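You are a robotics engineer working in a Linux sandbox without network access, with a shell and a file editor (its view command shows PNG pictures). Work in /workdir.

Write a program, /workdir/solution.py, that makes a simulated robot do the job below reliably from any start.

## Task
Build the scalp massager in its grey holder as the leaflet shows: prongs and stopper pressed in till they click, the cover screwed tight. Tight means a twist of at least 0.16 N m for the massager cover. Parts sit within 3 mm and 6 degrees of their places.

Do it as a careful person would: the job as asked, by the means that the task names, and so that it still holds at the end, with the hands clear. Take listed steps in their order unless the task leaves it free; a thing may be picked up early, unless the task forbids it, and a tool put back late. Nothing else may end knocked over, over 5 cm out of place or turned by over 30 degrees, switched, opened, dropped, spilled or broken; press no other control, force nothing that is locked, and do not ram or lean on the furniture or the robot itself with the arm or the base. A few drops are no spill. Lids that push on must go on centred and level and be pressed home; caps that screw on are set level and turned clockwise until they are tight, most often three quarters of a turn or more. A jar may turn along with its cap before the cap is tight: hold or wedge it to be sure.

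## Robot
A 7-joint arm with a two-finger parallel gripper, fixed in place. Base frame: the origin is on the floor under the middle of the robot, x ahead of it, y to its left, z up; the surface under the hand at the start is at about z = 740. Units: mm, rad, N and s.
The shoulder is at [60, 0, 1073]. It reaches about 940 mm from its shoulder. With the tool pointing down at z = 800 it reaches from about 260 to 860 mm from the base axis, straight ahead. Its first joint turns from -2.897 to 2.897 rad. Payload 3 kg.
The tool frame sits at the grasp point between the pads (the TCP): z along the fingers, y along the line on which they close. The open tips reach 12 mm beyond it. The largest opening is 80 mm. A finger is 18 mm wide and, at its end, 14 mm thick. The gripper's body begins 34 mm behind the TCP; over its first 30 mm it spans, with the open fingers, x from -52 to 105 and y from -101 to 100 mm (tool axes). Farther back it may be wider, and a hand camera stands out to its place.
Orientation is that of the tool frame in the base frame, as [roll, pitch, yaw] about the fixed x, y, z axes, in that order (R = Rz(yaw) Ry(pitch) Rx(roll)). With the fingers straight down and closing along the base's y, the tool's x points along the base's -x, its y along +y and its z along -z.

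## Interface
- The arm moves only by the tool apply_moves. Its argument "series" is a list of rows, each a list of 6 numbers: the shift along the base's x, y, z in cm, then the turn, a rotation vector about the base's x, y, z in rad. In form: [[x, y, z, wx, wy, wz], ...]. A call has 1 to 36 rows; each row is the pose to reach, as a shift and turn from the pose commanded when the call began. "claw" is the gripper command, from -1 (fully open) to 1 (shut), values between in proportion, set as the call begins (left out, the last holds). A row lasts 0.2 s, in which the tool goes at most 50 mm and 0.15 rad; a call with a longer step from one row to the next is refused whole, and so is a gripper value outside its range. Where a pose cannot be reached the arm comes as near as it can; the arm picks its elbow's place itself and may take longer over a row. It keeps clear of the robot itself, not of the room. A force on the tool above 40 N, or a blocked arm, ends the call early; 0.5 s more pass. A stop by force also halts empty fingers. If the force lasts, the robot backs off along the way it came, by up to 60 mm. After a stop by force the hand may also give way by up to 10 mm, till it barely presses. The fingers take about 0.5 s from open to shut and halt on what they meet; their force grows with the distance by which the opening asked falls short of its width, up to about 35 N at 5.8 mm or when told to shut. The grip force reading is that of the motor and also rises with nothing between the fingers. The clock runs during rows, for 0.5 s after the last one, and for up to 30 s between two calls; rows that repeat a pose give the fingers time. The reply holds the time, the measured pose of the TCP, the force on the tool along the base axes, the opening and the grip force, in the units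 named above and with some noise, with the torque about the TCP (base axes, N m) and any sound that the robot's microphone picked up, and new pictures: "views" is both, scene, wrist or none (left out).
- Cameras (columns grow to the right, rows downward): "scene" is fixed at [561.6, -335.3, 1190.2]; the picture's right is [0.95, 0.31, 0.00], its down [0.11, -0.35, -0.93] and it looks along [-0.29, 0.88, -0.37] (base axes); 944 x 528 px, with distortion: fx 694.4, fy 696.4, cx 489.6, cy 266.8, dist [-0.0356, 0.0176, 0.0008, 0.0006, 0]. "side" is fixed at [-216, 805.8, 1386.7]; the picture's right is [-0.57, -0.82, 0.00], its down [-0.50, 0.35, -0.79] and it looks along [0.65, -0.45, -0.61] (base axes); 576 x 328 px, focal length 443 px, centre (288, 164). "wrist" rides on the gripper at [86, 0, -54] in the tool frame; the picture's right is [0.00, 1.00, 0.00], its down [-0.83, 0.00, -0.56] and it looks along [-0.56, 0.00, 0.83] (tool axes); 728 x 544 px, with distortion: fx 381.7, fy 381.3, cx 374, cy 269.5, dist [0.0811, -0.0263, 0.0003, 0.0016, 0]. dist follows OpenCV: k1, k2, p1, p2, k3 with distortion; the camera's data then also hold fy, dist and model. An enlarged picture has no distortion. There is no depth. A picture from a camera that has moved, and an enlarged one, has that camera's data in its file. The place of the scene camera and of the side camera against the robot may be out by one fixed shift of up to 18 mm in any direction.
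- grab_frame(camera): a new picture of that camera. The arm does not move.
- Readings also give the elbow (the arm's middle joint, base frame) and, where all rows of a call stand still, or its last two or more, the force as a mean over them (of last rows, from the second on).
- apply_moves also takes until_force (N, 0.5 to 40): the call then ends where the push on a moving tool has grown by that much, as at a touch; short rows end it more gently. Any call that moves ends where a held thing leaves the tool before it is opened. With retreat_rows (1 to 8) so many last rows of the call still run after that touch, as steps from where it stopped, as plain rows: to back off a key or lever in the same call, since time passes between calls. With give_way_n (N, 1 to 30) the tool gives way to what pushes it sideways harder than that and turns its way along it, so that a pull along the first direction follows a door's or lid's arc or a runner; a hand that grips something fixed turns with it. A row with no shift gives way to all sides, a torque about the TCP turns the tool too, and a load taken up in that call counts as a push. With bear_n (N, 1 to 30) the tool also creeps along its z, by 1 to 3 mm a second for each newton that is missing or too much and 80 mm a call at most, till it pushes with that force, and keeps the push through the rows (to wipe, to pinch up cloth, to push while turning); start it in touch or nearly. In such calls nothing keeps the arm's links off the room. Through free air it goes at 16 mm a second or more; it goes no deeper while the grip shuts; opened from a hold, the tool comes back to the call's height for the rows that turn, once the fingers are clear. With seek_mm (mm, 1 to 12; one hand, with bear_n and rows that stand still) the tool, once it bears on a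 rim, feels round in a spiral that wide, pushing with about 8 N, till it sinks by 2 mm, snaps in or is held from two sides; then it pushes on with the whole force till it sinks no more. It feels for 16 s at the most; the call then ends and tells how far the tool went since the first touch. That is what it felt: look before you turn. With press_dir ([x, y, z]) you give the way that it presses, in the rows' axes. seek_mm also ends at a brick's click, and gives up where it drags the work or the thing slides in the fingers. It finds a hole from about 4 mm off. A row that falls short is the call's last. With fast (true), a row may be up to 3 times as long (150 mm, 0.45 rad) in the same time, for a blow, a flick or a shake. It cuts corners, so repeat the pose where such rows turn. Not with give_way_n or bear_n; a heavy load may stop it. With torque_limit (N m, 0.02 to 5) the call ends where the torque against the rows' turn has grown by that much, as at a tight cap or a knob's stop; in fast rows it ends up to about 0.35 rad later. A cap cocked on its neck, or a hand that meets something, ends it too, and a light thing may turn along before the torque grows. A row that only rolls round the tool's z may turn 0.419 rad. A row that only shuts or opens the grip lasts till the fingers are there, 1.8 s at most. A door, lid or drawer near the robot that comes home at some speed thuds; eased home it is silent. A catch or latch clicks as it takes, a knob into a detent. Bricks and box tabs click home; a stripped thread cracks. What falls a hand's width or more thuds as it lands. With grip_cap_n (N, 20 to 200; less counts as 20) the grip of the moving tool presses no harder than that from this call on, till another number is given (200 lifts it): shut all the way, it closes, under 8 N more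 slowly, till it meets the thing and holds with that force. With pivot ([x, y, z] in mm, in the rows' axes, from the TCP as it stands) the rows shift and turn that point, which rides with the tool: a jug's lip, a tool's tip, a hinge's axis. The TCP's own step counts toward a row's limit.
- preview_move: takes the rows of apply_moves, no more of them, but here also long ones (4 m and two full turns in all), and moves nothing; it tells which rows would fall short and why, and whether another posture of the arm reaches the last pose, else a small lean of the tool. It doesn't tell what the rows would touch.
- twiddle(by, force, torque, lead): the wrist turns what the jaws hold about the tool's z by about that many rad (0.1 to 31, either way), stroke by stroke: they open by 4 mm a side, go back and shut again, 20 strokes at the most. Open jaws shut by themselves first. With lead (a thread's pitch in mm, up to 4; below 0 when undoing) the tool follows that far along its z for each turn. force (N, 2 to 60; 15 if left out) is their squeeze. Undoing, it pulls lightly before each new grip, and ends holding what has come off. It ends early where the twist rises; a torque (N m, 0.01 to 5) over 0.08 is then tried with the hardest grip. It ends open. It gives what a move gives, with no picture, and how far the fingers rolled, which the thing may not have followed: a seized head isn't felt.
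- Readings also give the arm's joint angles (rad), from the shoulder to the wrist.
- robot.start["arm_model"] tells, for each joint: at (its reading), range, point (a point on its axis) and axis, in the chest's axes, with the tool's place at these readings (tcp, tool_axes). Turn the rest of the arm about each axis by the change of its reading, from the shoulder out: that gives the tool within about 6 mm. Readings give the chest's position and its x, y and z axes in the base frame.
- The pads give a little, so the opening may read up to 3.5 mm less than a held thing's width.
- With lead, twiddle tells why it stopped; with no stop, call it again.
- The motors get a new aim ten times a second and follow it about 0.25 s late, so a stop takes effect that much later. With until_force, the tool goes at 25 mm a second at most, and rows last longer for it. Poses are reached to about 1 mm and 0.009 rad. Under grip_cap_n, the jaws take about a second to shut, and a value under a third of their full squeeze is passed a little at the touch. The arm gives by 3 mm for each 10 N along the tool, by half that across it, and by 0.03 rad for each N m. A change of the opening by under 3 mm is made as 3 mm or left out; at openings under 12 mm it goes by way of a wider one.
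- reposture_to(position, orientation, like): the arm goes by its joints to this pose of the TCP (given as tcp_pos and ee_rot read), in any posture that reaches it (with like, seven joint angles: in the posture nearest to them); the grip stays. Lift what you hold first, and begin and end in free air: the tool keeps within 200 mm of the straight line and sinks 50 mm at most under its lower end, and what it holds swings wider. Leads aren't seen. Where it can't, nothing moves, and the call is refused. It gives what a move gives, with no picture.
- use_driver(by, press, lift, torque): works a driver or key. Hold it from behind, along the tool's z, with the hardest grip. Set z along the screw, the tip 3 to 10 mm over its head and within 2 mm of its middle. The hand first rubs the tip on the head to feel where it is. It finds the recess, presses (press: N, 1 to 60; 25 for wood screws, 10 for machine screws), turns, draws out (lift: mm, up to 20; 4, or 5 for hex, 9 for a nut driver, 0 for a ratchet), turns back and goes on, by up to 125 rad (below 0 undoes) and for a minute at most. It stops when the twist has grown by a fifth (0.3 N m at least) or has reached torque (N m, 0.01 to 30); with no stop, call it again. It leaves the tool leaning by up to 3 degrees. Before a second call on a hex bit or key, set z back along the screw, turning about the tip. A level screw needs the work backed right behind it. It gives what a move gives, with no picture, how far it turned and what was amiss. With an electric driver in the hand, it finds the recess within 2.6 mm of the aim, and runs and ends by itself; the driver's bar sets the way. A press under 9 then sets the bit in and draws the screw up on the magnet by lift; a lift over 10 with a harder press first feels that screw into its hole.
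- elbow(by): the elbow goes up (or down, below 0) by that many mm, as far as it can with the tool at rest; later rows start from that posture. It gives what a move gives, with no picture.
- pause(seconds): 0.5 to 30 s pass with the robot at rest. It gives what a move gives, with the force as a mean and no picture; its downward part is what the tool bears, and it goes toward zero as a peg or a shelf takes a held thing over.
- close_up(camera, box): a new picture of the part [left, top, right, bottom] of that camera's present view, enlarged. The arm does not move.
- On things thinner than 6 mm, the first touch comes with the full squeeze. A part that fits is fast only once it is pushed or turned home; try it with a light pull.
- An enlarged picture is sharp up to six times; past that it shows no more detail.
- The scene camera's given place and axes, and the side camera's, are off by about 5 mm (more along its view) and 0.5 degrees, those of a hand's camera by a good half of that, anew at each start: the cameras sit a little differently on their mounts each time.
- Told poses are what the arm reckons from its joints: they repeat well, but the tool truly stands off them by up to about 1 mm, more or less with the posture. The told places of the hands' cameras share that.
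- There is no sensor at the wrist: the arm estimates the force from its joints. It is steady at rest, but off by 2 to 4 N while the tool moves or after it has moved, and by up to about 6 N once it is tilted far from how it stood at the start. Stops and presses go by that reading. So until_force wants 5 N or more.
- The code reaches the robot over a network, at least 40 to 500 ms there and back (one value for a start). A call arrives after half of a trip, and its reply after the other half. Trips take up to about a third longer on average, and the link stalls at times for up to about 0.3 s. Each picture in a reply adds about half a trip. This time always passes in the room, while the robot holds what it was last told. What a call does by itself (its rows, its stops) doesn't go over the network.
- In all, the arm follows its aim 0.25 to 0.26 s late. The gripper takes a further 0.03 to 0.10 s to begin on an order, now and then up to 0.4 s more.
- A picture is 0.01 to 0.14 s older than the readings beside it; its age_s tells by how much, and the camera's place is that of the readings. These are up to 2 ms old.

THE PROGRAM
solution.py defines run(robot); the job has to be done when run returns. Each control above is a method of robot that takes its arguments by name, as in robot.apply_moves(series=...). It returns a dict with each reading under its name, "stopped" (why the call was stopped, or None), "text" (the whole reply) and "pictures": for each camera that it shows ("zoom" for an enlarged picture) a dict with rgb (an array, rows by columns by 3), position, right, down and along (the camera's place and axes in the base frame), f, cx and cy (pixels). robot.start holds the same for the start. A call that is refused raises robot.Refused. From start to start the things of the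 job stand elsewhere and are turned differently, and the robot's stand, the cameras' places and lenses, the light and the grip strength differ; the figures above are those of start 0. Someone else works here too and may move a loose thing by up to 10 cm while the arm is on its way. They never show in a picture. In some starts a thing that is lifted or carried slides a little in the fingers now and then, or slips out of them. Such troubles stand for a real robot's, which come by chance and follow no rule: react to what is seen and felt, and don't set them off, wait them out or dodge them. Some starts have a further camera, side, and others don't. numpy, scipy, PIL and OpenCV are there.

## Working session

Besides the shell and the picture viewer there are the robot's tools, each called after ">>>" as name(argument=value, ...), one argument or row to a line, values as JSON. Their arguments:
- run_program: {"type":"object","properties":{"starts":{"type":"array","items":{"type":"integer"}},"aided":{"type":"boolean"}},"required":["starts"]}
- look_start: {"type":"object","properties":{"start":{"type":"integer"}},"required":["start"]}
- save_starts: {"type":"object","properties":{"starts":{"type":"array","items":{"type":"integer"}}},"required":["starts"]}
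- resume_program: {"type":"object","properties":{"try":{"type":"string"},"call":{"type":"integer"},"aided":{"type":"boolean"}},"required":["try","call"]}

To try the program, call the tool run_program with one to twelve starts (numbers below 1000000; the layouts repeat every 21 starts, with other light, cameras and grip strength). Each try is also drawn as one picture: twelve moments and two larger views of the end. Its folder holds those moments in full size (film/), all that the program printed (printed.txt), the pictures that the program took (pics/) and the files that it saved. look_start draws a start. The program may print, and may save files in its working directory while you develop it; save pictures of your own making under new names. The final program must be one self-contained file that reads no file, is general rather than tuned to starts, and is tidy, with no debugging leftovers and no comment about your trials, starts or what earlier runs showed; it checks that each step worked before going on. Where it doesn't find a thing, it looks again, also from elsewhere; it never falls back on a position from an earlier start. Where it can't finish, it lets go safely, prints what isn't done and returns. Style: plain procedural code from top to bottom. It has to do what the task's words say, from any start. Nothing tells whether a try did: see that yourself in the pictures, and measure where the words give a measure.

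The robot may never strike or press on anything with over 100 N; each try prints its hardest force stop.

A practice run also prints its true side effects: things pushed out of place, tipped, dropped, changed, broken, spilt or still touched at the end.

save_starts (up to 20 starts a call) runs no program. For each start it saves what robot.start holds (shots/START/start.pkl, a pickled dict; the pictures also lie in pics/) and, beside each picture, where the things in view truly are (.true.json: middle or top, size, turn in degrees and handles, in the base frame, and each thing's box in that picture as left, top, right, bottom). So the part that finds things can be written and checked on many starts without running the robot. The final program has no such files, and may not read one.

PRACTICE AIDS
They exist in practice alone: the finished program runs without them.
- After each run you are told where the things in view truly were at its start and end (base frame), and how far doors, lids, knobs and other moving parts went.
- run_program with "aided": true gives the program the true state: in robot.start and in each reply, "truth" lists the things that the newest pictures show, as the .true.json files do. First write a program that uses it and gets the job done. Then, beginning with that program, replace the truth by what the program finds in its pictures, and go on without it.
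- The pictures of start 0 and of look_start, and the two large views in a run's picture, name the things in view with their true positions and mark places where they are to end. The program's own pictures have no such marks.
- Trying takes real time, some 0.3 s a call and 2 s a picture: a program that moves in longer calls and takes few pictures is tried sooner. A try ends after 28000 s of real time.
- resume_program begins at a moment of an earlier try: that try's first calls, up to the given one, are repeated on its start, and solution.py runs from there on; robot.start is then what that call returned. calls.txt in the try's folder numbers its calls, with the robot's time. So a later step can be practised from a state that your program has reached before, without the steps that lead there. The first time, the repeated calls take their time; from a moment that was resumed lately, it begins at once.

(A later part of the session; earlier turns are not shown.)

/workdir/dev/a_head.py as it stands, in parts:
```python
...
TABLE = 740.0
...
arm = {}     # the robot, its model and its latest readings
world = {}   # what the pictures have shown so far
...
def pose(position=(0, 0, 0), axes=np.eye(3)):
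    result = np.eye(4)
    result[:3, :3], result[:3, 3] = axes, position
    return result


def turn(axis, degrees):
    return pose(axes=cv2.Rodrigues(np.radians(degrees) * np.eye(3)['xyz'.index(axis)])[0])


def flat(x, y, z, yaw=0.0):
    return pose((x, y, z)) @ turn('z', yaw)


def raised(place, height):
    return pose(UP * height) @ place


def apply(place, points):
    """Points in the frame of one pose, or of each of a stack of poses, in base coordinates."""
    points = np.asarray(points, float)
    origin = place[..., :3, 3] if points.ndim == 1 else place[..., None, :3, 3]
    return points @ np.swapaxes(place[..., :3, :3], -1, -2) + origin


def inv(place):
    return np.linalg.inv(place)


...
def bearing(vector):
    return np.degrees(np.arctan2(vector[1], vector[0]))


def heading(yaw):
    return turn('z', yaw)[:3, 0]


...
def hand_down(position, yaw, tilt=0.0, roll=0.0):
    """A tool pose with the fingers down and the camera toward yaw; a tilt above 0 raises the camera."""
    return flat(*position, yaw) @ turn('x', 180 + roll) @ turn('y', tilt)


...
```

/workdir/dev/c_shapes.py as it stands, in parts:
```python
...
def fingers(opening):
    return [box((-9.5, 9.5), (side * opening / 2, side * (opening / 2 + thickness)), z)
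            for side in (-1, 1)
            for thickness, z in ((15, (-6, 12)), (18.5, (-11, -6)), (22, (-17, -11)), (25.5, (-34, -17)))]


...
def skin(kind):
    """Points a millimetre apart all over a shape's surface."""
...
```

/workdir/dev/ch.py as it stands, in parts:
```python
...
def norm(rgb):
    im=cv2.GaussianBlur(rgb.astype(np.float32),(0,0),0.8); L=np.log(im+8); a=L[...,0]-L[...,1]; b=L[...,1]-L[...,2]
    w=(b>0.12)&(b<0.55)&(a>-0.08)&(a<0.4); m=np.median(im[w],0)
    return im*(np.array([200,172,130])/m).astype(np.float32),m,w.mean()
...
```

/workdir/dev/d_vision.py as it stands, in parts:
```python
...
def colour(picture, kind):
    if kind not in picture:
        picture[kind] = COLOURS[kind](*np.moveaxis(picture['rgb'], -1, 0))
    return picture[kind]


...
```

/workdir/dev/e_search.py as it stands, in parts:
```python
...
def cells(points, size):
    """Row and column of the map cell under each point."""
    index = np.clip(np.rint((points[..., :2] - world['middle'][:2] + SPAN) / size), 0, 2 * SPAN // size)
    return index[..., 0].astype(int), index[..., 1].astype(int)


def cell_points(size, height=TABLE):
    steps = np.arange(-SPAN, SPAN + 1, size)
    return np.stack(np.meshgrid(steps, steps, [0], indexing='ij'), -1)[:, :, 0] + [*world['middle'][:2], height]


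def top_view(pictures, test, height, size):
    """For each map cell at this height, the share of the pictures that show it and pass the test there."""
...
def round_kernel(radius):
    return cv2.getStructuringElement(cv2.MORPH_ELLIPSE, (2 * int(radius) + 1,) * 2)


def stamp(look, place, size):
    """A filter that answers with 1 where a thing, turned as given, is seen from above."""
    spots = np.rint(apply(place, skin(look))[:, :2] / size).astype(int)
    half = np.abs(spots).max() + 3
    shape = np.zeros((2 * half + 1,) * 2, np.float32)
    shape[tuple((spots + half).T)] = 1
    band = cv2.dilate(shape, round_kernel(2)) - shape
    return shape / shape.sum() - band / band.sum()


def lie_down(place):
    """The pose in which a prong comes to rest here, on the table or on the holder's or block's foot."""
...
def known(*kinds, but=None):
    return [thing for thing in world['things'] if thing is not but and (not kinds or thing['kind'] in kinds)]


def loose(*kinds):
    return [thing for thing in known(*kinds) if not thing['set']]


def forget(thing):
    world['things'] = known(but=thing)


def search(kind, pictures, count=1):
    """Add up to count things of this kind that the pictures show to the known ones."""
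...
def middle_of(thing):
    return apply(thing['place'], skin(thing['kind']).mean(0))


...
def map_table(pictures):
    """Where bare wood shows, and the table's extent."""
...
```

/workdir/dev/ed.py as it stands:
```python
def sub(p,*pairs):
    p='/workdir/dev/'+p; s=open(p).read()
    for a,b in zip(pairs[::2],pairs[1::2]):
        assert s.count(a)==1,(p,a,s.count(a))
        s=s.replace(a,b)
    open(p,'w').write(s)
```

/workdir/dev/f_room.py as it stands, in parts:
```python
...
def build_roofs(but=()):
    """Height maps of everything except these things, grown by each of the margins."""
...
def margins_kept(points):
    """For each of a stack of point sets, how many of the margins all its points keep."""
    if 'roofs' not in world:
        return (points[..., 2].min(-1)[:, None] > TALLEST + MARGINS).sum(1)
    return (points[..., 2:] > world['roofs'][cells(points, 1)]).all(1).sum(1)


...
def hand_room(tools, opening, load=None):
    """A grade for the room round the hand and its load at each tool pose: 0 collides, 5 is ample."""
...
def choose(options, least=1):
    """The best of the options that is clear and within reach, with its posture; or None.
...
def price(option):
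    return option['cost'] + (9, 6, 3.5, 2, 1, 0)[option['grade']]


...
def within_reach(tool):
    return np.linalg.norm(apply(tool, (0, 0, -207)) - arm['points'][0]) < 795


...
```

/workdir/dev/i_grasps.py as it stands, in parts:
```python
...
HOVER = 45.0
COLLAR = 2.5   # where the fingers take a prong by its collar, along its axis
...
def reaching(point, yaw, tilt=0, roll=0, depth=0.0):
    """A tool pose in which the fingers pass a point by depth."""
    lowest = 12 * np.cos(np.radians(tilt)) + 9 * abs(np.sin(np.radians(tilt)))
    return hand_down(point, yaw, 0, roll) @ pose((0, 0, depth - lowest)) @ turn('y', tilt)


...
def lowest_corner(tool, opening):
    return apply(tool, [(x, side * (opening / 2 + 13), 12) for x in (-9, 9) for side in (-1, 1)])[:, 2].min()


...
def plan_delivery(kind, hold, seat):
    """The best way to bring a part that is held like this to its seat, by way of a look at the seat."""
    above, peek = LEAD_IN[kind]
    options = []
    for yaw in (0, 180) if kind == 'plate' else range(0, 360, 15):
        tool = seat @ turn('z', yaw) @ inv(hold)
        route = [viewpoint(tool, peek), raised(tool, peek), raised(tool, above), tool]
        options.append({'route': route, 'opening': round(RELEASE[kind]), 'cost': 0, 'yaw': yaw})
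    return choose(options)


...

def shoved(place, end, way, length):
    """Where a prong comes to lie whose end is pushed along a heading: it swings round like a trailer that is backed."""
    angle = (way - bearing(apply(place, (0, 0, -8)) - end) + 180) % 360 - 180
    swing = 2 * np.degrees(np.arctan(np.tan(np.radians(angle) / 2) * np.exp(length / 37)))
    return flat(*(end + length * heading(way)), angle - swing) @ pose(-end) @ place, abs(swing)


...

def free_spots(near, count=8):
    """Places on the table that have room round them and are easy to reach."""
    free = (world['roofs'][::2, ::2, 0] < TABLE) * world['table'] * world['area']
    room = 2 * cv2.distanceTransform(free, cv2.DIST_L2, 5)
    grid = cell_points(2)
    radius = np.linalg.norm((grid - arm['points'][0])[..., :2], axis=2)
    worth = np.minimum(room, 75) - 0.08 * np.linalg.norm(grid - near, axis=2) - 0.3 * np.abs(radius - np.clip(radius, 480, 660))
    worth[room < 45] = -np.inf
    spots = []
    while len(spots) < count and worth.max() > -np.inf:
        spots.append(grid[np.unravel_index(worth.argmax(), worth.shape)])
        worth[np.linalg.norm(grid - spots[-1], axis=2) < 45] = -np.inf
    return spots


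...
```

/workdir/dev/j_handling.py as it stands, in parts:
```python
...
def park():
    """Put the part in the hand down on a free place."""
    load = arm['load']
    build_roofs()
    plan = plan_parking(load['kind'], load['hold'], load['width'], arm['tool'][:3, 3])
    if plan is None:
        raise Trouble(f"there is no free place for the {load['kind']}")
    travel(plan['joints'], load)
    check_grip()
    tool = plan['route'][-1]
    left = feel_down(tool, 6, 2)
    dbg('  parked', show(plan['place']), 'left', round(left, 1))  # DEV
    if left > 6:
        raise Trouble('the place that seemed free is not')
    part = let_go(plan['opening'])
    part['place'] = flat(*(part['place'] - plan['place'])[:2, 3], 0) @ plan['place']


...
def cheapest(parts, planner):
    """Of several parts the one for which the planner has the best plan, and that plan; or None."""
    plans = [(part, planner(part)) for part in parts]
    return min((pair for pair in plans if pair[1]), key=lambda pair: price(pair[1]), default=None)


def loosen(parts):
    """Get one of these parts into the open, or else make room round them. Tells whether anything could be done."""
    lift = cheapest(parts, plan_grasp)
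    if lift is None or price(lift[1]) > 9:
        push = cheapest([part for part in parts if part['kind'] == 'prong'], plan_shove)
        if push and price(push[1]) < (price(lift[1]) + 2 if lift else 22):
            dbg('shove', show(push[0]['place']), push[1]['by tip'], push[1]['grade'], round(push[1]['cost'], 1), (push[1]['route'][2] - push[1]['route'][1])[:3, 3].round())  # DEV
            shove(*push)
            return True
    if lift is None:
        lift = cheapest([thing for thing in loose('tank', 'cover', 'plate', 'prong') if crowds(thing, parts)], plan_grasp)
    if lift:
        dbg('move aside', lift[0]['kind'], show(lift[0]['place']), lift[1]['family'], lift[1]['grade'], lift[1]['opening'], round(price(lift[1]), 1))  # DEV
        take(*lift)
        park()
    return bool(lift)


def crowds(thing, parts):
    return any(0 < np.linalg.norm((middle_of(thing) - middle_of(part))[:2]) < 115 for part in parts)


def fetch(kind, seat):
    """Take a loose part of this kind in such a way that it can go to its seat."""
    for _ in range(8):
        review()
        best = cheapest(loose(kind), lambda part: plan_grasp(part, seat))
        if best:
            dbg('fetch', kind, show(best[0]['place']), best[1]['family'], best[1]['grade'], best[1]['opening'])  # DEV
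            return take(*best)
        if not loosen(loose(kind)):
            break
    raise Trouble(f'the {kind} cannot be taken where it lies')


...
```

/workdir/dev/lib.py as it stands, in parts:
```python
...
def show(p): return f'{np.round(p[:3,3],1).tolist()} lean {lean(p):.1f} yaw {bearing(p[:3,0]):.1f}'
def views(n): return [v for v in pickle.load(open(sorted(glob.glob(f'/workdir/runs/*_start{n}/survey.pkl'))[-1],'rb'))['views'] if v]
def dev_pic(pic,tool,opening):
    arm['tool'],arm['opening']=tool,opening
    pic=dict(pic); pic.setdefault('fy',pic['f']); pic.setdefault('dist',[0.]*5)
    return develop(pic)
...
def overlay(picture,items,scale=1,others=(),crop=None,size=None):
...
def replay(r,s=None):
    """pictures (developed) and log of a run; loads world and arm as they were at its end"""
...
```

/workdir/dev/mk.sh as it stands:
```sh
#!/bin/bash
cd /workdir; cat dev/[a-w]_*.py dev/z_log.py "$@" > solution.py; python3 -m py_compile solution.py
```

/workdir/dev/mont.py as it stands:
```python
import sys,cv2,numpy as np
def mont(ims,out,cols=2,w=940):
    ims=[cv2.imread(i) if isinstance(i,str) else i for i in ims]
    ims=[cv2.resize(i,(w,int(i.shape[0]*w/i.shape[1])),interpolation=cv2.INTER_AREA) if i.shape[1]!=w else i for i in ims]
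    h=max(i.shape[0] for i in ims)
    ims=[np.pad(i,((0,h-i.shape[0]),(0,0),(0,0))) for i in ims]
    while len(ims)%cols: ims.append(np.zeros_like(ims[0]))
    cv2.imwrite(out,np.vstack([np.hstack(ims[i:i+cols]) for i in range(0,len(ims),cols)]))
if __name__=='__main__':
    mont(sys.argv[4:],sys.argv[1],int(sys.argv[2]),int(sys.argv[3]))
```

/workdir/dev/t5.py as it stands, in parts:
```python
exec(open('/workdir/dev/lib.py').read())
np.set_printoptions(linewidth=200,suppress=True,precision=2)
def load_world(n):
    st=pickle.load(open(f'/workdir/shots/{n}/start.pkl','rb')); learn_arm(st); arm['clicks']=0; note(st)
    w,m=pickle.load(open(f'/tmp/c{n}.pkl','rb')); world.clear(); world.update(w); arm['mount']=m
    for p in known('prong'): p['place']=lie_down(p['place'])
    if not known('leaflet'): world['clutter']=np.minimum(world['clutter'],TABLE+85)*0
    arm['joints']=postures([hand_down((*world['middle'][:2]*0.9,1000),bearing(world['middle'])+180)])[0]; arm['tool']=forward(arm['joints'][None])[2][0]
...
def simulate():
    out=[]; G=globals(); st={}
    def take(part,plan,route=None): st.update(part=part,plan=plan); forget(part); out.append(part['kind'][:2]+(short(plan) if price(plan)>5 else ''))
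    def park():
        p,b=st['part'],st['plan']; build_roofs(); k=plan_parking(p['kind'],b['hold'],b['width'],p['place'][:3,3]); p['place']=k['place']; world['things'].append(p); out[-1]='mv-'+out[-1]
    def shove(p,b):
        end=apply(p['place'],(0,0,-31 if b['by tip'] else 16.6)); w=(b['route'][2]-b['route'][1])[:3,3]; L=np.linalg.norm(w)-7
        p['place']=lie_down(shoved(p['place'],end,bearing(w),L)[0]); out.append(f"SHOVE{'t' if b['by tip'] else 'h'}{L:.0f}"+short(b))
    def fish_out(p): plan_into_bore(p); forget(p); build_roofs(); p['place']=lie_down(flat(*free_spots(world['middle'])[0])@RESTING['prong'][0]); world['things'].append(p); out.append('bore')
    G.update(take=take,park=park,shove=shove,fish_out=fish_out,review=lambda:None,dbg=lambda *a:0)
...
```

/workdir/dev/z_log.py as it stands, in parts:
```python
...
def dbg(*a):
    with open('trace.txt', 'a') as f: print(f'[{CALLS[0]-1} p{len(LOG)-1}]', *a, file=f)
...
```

View /tmp/m.png

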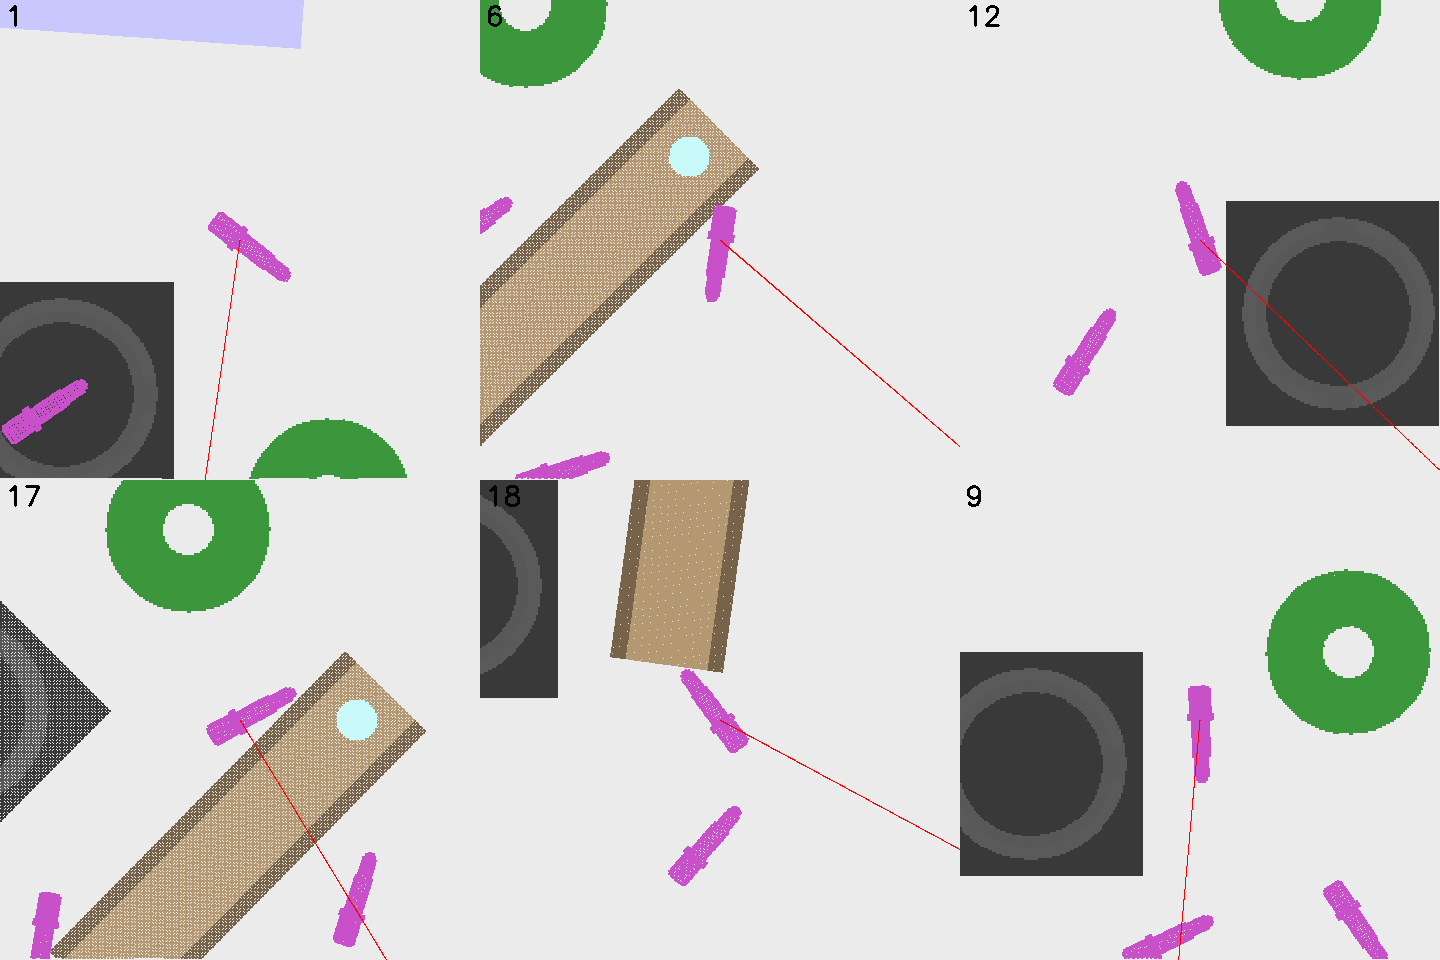

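```bash
cd /workdir/dev && python3 - <<'E'
exec(open('/workdir/dev/ed.py').read())
s=open('i_grasps.py').read()
a=s.index('def shoved('); b=s.index('def free_spots(')
s=s[:a]+'''def open_ground():
    """For each cell of the table's map: how far it is from things and from the edge, and from the handiest reach."""
    free = (world['roofs'][::2, ::2, 0] < TABLE) * world['table'] * world['area']
    radius = np.linalg.norm((cell_points(2) - arm['points'][0])[..., :2], axis=2)
    return 2 * cv2.distanceTransform(free, cv2.DIST_L2, 5), np.abs(radius - np.clip(radius, 480, 660))


def ease(place):
    """The grade of the room for the plainest grasps of a prong."""
    tools = [reaching(apply(place, (0, 0, z)), bearing(place[:3, 2]) + yaw, tilt, depth=5.5)
             for z in (COLLAR, 15.5, -11) for yaw in (0, 180) for tilt in (0, 20, -20)]
    return (hand_room(np.array(tools), 23) * [within_reach(tool) for tool in tools]).max()


def shoved(place, z, way):
    """Where a prong comes to lie as its end at z is pushed along a heading: pairs of a length and a pose.

    It swings round like a trailer that is backed, unless something beside it guides it.
    """
    spine, step, found = [(0, 0, along) for along in range(-30, 17, 3)], 5 * heading(way), []
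    for length in range(5, 105, 5):
        end, angle = apply(place, (0, 0, z)), np.radians(way - bearing(-z * place[:3, 2]))
        guesses = [flat(*(end + step), swing * np.sin(angle)) @ pose(-end) @ place for swing in (-7.7, 0)]
        free = [guess for guess in guesses if margins_kept(apply(raised(guess, -1.5), spine)[None])[0]]
        if not free or (np.cos(angle) < 0.3 and length > 30):
            break
        place = free[0]
        found.append((length, lie_down(place)))
    return found[2::3]


def pushers(place, z, way, length):
    """Options for pushing a prong's end at z along a heading, with an edge of the shut fingers."""
    frame = flat(*apply(place, (0, 0, z)), way)
    body, found = apply(inv(frame) @ place, skin('prong')[::3]), []
    for yaw, ahead, side, shift, under in itertools.product(range(0, 360, 90), (0, 15, 30, -15), (0, 12, -12, 24, -24),
                                                            (0, 1, -1), (4.5, 2)):
        depth, width = (14, 9) if yaw % 180 else (9, 14)
        aside = shift * (width - 4)
        before = body[np.abs(body[:, 1] - aside) < width + 3 + abs(side) / 5]
        gap = 4 + (np.tan(np.radians(max(ahead, 0))) * (before[:, 2] + under) - before[:, 0]).max()
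        start = frame @ pose((-gap, 0, -under)) @ turn('y', ahead) @ turn('x', side) @ hand_down((-depth, aside, 12), yaw)
        if lowest_corner(start, 0) > TABLE + 0.4 and gap < 22:
            found.append({'route': [raised(start, HOVER), start, pose((gap + length) * heading(way)) @ start], 'opening': 0,
                          'cost': (abs(ahead) + abs(side)) / 15 + abs(shift) / 2 + (under < 3), 'by tip': z < 0})
    return found


def plan_shove(prong):
    """The best way to push a prong out into the open by one of its ends."""
    build_roofs(but=[prong])
    room, far = open_ground()
    inland = cv2.erode(world['table'] * world['area'], round_kernel(20))
    outcomes = []
    for z, angle in itertools.product((12, -28), range(0, 360, 12)):
        way = bearing(prong['place'][:3, 2]) + angle
        for length, place in shoved(prong['place'], z, way):
            cell = cells(apply(place, (0, 0, -8)), 2)
            cost = length / 40 + 1.6 * (5 - ease(place)) + max(0, 50 - room[cell]) / 12 + far[cell] / 60
            outcomes += [(cost, z, way, length, place)] * int(inland[cell])
    best = None
    for cost, z, way, length, place in sorted(outcomes, key=lambda outcome: outcome[0]):
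        if best and cost + 3 > price(best):
            break
        plan = choose([{**option, 'cost': cost + option['cost']} for option in pushers(prong['place'], z, way, length)])
        if plan and (best is None or price(plan) < price(best)):
            best = plan
            best['outcome'] = place  # DEV
    return best


'''+s[b:]
open('i_grasps.py','w').write(s)
sub('i_grasps.py','''    free = (world['roofs'][::2, ::2, 0] < TABLE) * world['table'] * world['area']
    room = 2 * cv2.distanceTransform(free, cv2.DIST_L2, 5)
    grid = cell_points(2)
    radius = np.linalg.norm((grid - arm['points'][0])[..., :2], axis=2)
    worth = np.minimum(room, 75) - 0.08 * np.linalg.norm(grid - near, axis=2) - 0.3 * np.abs(radius - np.clip(radius, 480, 660))
''','''    (room, far), grid = open_ground(), cell_points(2)
    worth = np.minimum(room, 75) - 0.08 * np.linalg.norm(grid - near, axis=2) - 0.3 * far
''')
sub('t5.py','''        end=apply(p['place'],(0,0,-31 if b['by tip'] else 16.6)); w=(b['route'][2]-b['route'][1])[:3,3]; L=np.linalg.norm(w)-7
        p['place']=lie_down(shoved(p['place'],end,bearing(w),L)[0]); out''','''        w=(b['route'][2]-b['route'][1])[:3,3]; L=np.linalg.norm(w); out.append(f"a{(bearing(w)-bearing(p['place'][:3,2]))%360:.0f}")
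        p['place']=b['outcome']; out''')
E
(timeout 560 python3 t5.py 0 1 5 6 8 9 > /tmp/a.txt 2>&1 & timeout 560 python3 t5.py 12 15 17 18 19 > /tmp/b.txt 2>&1; wait); cat /tmp/a.txt /tmp/b.txt
```

```text
0 22 a192 SHOVEh55[ g3 c8 o0] | pl pr pr[(1,24) g3 c3 o25] pr[(1,24) g2 c3 o25] mv-pr[(-1,-14) g2 c3 o23] pr mv-pr[(-1,-28) g2 c5 o29] pr ta co st
1 53 bore mv-pr[(-1,-14) g4 c4 o22] | pl pr pr mv-pr[lengthwise g3 c6 o62] pr mv-pr[lengthwise g2 c6 o62] pr a108 SHOVEt30[ g3 c14 o0] a240 SHOVEh41[ g1 c9 o0] mv-pr pr ta co st
5 37 a192 SHOVEh85[ g3 c3 o0] | pl pr[(1,24) g2 c3 o25] mv-pr pr mv-pr pr mv-pr[lengthwise g4 c5 o62] pr a192 SHOVEh41[ g2 c9 o0] mv-pr[(-1,0) g2 c4 o22] pr ta co st
6 37 | pl mv-pr pr mv-pr pr mv-pr[(1,-14) g3 c4 o27] pr mv-pr[lengthwise g2 c5 o62] pr a312 SHOVEt37[ g5 c13 o0] mv-pr[(1,-14) g2 c4 o22] pr ta co st
8 42 a228 SHOVEh25[ g2 c12 o0] mv-pr[(-1,-14) g2 c5 o25] | pl pr pr mv-pr pr mv-pr[(-1,-14) g2 c4 o25] pr a228 SHOVEh40[ g2 c5 o0] mv-pr pr ta co st
9 38 | pl pr mv-pr pr mv-pr[(1,-14) g3 c4 o27] pr mv-pr[lengthwise g2 c5 o62] pr a240 SHOVEh40[ g1 c8 o0] mv-pr[(1,-14) g2 c2 o25] pr ta co st
12 29 a300 SHOVEh44[ g1 c15 o0] a0 SHOVEt98[ g2 c7 o0] | pl pr pr[(1,24) g3 c3 o25] pr[(-1,24) g3 c3 o25] mv-pr pr mv-pr pr ta co st
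15 25 mv-pr[(-1,0) g1 c4 o23] | pl pr pr a192 SHOVEh85[ g3 c3 o0] pr a348 SHOVEt82[ g5 c4 o0] mv-pr pr ta[-42 g5 c6 o43] co st
17 70 | pl mv-pr pr mv-pr pr a168 SHOVEh85[ g3 c4 o0] pr a60 SHOVEh49[ g3 c7 o0] mv-pr pr a204 SHOVEh25[ g3 c12 o0] a216 SHOVEh55[ g2 c10 o0] mv-pr[(-1,0) g2 c2 o23] pr ta co st
18 151 | pl pr mv-pr pr a312 SHOVEh35[ g1 c14 o0] a132 SHOVEh25[ g1 c14 o0] a312 SHOVEh35[ g1 c14 o0] a132 SHOVEh25[ g2 c13 o0] a312 SHOVEh35[ g2 c14 o0] a144 SHOVEh25[ g1 c14 o0] a312 SHOVEh35[ g1 c14 o0] a132 SHOVEh25[ g1 c13 o0] STUCK [[463.0, 708.0, 747.0], [310.0, 461.0, 747.0]] ta co st
19 33 | pl pr mv-pr pr mv-pr pr a48 SHOVEt37[ g3 c3 o0] mv-pr pr mv-pr[(1,32) g3 c8 o29] pr ta co st
```

```bash
cd /workdir/dev && cat > /tmp/q.py <<'E'
__name__='x'
exec(open('/workdir/dev/t7.py').read())
load_world(18); build_roofs(); r=world['roofs'][::-1,::-1,0]; a=cv2.applyColorMap(np.clip((r-TABLE)*2.5,0,255).astype(np.uint8),cv2.COLORMAP_TURBO)[150:850,150:850]
P=[dev_pic(v['pic'],v['tool'],v['opening']) for v in views(18)]
b=[cv2.resize(overlay(p,[(t['kind'],t['place']) for t in known('prong')]),(468,350)) for p in P[:4]]
cv2.imwrite('/tmp/m.png',np.hstack([a,np.vstack([np.hstack(b[:2]),np.hstack(b[2:])])]))
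E
python3 /tmp/q.py
```

```text
(no output)
```

View /tmp/m.png

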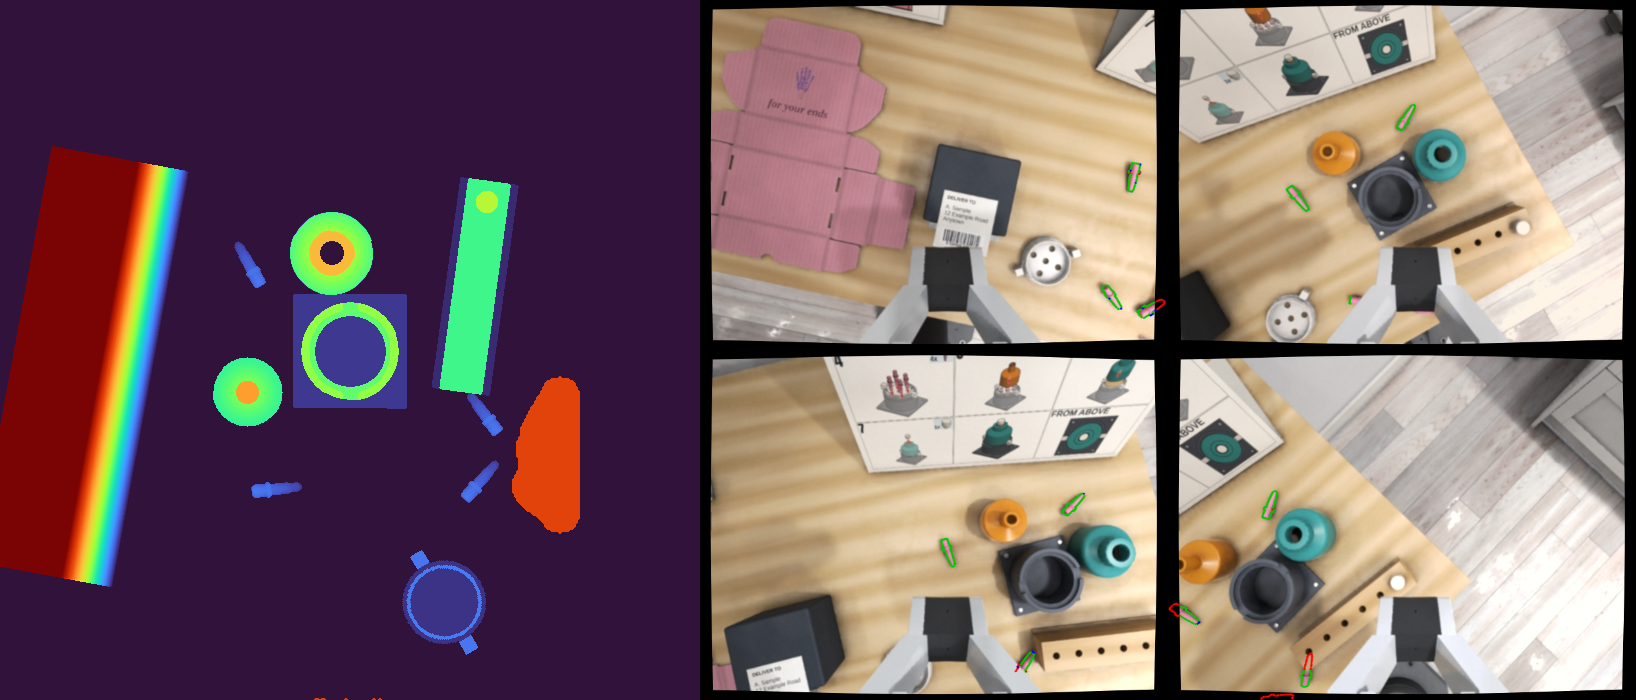

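```bash
cd /workdir/dev && cat > t9.py <<'E'
exec(open('/workdir/dev/lib.py').read())
ims=[]
for a in sys.argv[1:]:
    r,s=map(int,a.split(':')); P=replay(r,s); l=[p['log'] for p in P if 'review' in p['log']['by']][0]; world['things']=l['things']; build_roofs()
    im=cv2.applyColorMap(np.clip((world['roofs'][::2,::2,0]-TABLE)*2.5,0,255).astype(np.uint8),cv2.COLORMAP_TURBO)
    seen=top_view([p for p in P if 'survey' in p['log']['by']][1:7],lambda p:np.ones(p['rgb'].shape[:2]),TABLE,2)
    im[(world['table']==0)&(world['roofs'][::2,::2,0]<TABLE)]=(120,120,120); im[seen==0]//=2
    im=np.ascontiguousarray(im[::-1,::-1]); cv2.putText(im,a,(5,25),0,0.8,(255,255,255),2); ims.append(cv2.resize(im,(400,400)))
while len(ims)%4: ims.append(ims[0]*0)
cv2.imwrite('/tmp/m.png',np.vstack([np.hstack(ims[k:k+4]) for k in range(0,len(ims),4)]))
E
python3 t9.py 25:2 25:3 25:8 25:10 25:11 21:7
```

```text
(no output)
```

View /tmp/m.png

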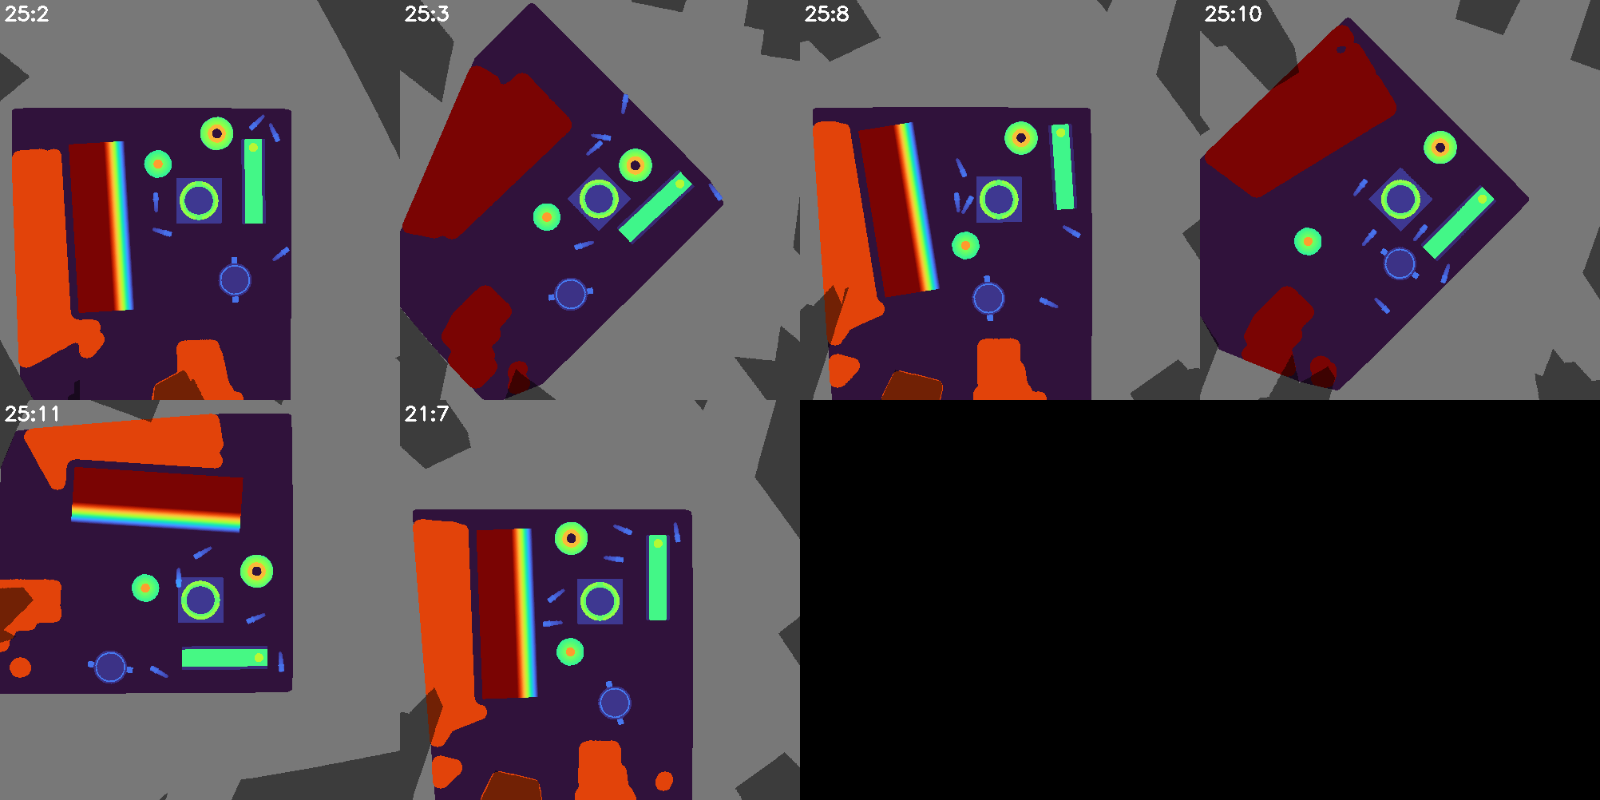

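```bash
cd /workdir/dev && grep -h "leaflet" ../runs/025_start3/trace.txt ../runs/025_start10/trace.txt | cut -c1-120; cat > /tmp/q.py <<'E'
exec(open('/workdir/dev/lib.py').read())
DEBUG=True; ims=[]
for r,s in ((25,3),(25,10)):
    P=replay(r,s); S=[p for p in P if 'survey' in p['log']['by']][1:7]; world['things']=known('holder'); map_table(S); search('leaflet',S); print([show(t['place']) for t in known('leaflet')])
    share=top_view(S,lambda p:colour(p,'leaflet')>0,TABLE,8)
    a=cv2.resize(np.dstack([share*255,share*255,world['table'][::4,::4]*120]).astype(np.uint8)[::-1,::-1],(350,350),interpolation=0)
    ims.append(np.hstack([a]+[cv2.resize(overlay(p,[(t['kind'],t['place']) for t in known('leaflet')]),(468,350)) for p in S[2:5]]))
cv2.imwrite('/tmp/m.png',np.vstack(ims))
E
python3 /tmp/q.py
```

```text
[17 p6]      try leaflet [507.3 802.1 739.9] 0.51 0.06
[17 p6]      try leaflet [364.1 743.  739.9] 0.47 0.08
[17 p6]      try leaflet [-61.4 842.7 740. ] 0.41 0.15
[17 p6]      try leaflet [652.1 696.5 739.8] 0.21 0.04
[17 p6]      try leaflet [401.  460.5 745.3] 0.15 0.1
[21 p7]      try leaflet [618.4 735.7 739.8] 0.44 0.07
[21 p7]      try leaflet [531.1 689.9 740.2] 0.48 0.1
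[21 p7]      try leaflet [ 99.  795.1 740.2] 0.38 0.11
[21 p7]      try leaflet [472.8 529.5 740.1] 0.21 0.11
[21 p7]      try leaflet [391.6 860.2 739.9] 0.2 0.05
     try leaflet [511.4 800.9 740.1] 0.5 0.06
     try leaflet [365.2 738.3 740.1] 0.47 0.08
     try leaflet [-62.1 844.1 740. ] 0.42 0.18
     try leaflet [642.1 840.7 740.2] 0.21 0.04
     try leaflet [401.4 460.1 745.8] 0.15 0.11
[]
     try leaflet [563.1 729.9 741. ] 0.71 0.79
['[563.1, 729.9, 741.0] lean 27.0 yaw -58.4']
```

View /tmp/m.png

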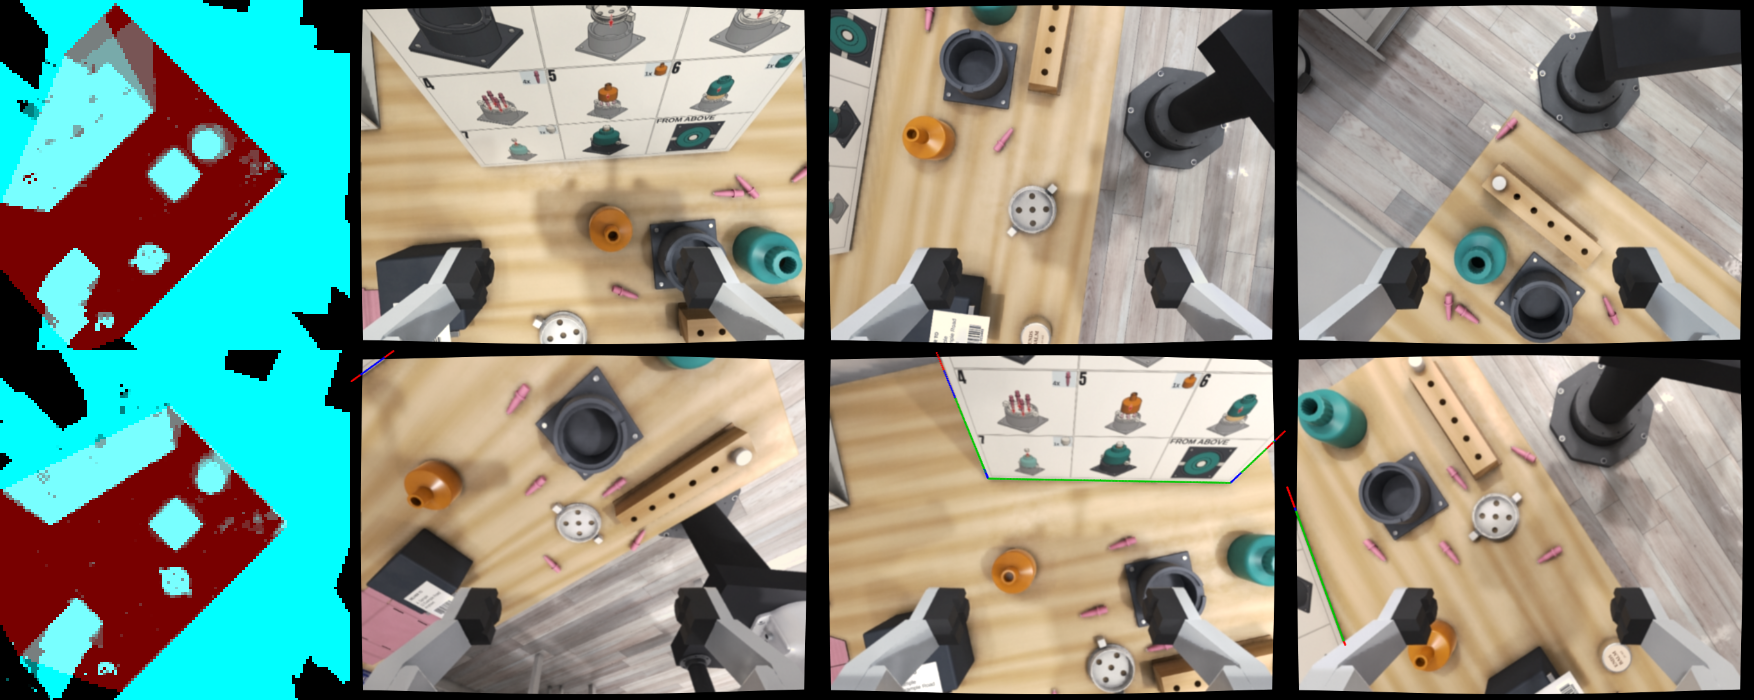

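```bash
cd /workdir/dev && python3 - <<'E'
exec(open('/workdir/dev/ed.py').read())
sub('e_search.py','''    band = cv2.dilate(shape, round_kernel(2)) - shape
''','''    band = cv2.dilate(shape, round_kernel(2)) - shape
    if look == 'leaflet':   # it hides what is behind it
        band *= size * np.tensordot(place[:2, 1], np.indices(shape.shape) - half, 1) < 40
''')
s=open('j_handling.py').read()
a=s.index('def loosen('); b=s.index('def fetch(')
s=s[:a]+'''def loosen(parts):
    """Get one of these parts into the open, or else make room round them. Tells whether anything could be done."""
    lift, push = cheapest(parts, plan_grasp), None
    if lift is None or price(lift[1]) > 9:
        push = cheapest([part for part in parts if part['kind'] == 'prong'], plan_shove)
    if push and lift and price(push[1]) < price(lift[1]) + 2:
        lift = None
    elif lift is None and (push is None or price(push[1]) > 16):
        lift = cheapest([thing for thing in loose('tank', 'cover', 'plate') if crowds(thing, parts)], plan_grasp)
    if lift:
        dbg('move aside', lift[0]['kind'], show(lift[0]['place']), lift[1]['family'], lift[1]['grade'], lift[1]['opening'], round(price(lift[1]), 1))  # DEV
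        take(*lift)
        park()
    elif push:
        dbg('shove', show(push[0]['place']), push[1]['by tip'], push[1]['grade'], round(push[1]['cost'], 1), (push[1]['route'][2] - push[1]['route'][1])[:3, 3].round(), '=>', show(push[1]['outcome']))  # DEV
        shove(*push)
    return bool(lift or push)


def crowds(thing, parts):
    """Whether a thing that has not been moved aside yet stands near one of the parts."""
    return 'parked' not in thing and any(0 < np.linalg.norm((middle_of(thing) - middle_of(part))[:2]) < 130 for part in parts)


'''+s[b:]
open('j_handling.py','w').write(s)
sub('j_handling.py','''    part['place'] = flat(*(part['place'] - plan['place'])[:2, 3], 0) @ plan['place']''','''    part.update(place=flat(*(part['place'] - plan['place'])[:2, 3]) @ plan['place'], parked=True)''')
sub('i_grasps.py','''def free_spots(near, count=8):
    """Places on the table that have room round them and are easy to reach."""''','''def free_spots(near, radius, count=8):
    """Places on the table that have room for a thing of this radius and are easy to reach."""''',
"np.minimum(room, 75) - 0.08","np.minimum(room, 2 * radius + 25) - 0.08","worth[room < 45]","worth[room < radius + 20]",
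'''    options = []
    for (rank, spot), yaw in itertools.product(enumerate(free_spots(near)), range(0, 360, 30)):''','''    options = []
    spots = free_spots(near, 25 if kind in ('prong', 'stopper') else 50)
    for (rank, spot), yaw in itertools.product(enumerate(spots), range(0, 360, 30)):''')
sub('t5.py',"p['place']=k['place'];","p['place']=k['place']; p['parked']=1;","free_spots(world['middle'])","free_spots(world['middle'],25)","if not known('leaflet'):","if not known('leaflet') or n==18:","forget(part); out","forget(part); arm['failed']=[]; out","p['place']=b['outcome'];","p['place']=b['outcome']; arm['failed'].append(b['route'][-1]);")
E
cat > /tmp/q.py <<'E'
exec(open('/workdir/dev/lib.py').read())
DEBUG=True
for r,s in ((25,3),(25,10),(25,2),(25,8),(25,11),(21,7)):
    P=replay(r,s); S=[p for p in P if 'survey' in p['log']['by']][1:7]; world['things']=known('holder'); map_table(S); search('leaflet',S)
E
python3 /tmp/q.py & timeout 560 python3 t5.py 18 17 8; wait
```

```text
18 27 | pl pr pr mv-pr pr mv-co pr[(1,24) g2 c4 o25] ta co st
     try leaflet [386.9 794.7 740.6] 0.85 0.61
     try leaflet [563.1 729.9 741. ] 0.84 0.79
     try leaflet [167.6 835.3 740.7] 0.86 0.84
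     try leaflet [365.9 694.  740.1] 0.87 0.76
     try leaflet [891.1  84.3 740.2] 0.85 0.68
     try leaflet [351.4 674.5 740.4] 0.86 0.79
17 59 | pl mv-pr pr mv-pr pr a168 SHOVEh85[ g3 c4 o0] pr a60 SHOVEh49[ g3 c7 o0] mv-pr pr a204 SHOVEh25[ g3 c12 o0] a216 SHOVEh55[ g2 c10 o0] mv-pr[(-1,0) g2 c2 o23] pr ta co st
8 34 a228 SHOVEh25[ g2 c12 o0] mv-pr[(-1,-14) g2 c5 o25] | pl pr pr mv-pr pr mv-pr[(-1,-14) g2 c4 o25] pr a228 SHOVEh40[ g2 c5 o0] mv-pr pr ta co st
```

```bash
cd /workdir/dev && ./mk.sh
```

```text
(no output)
```

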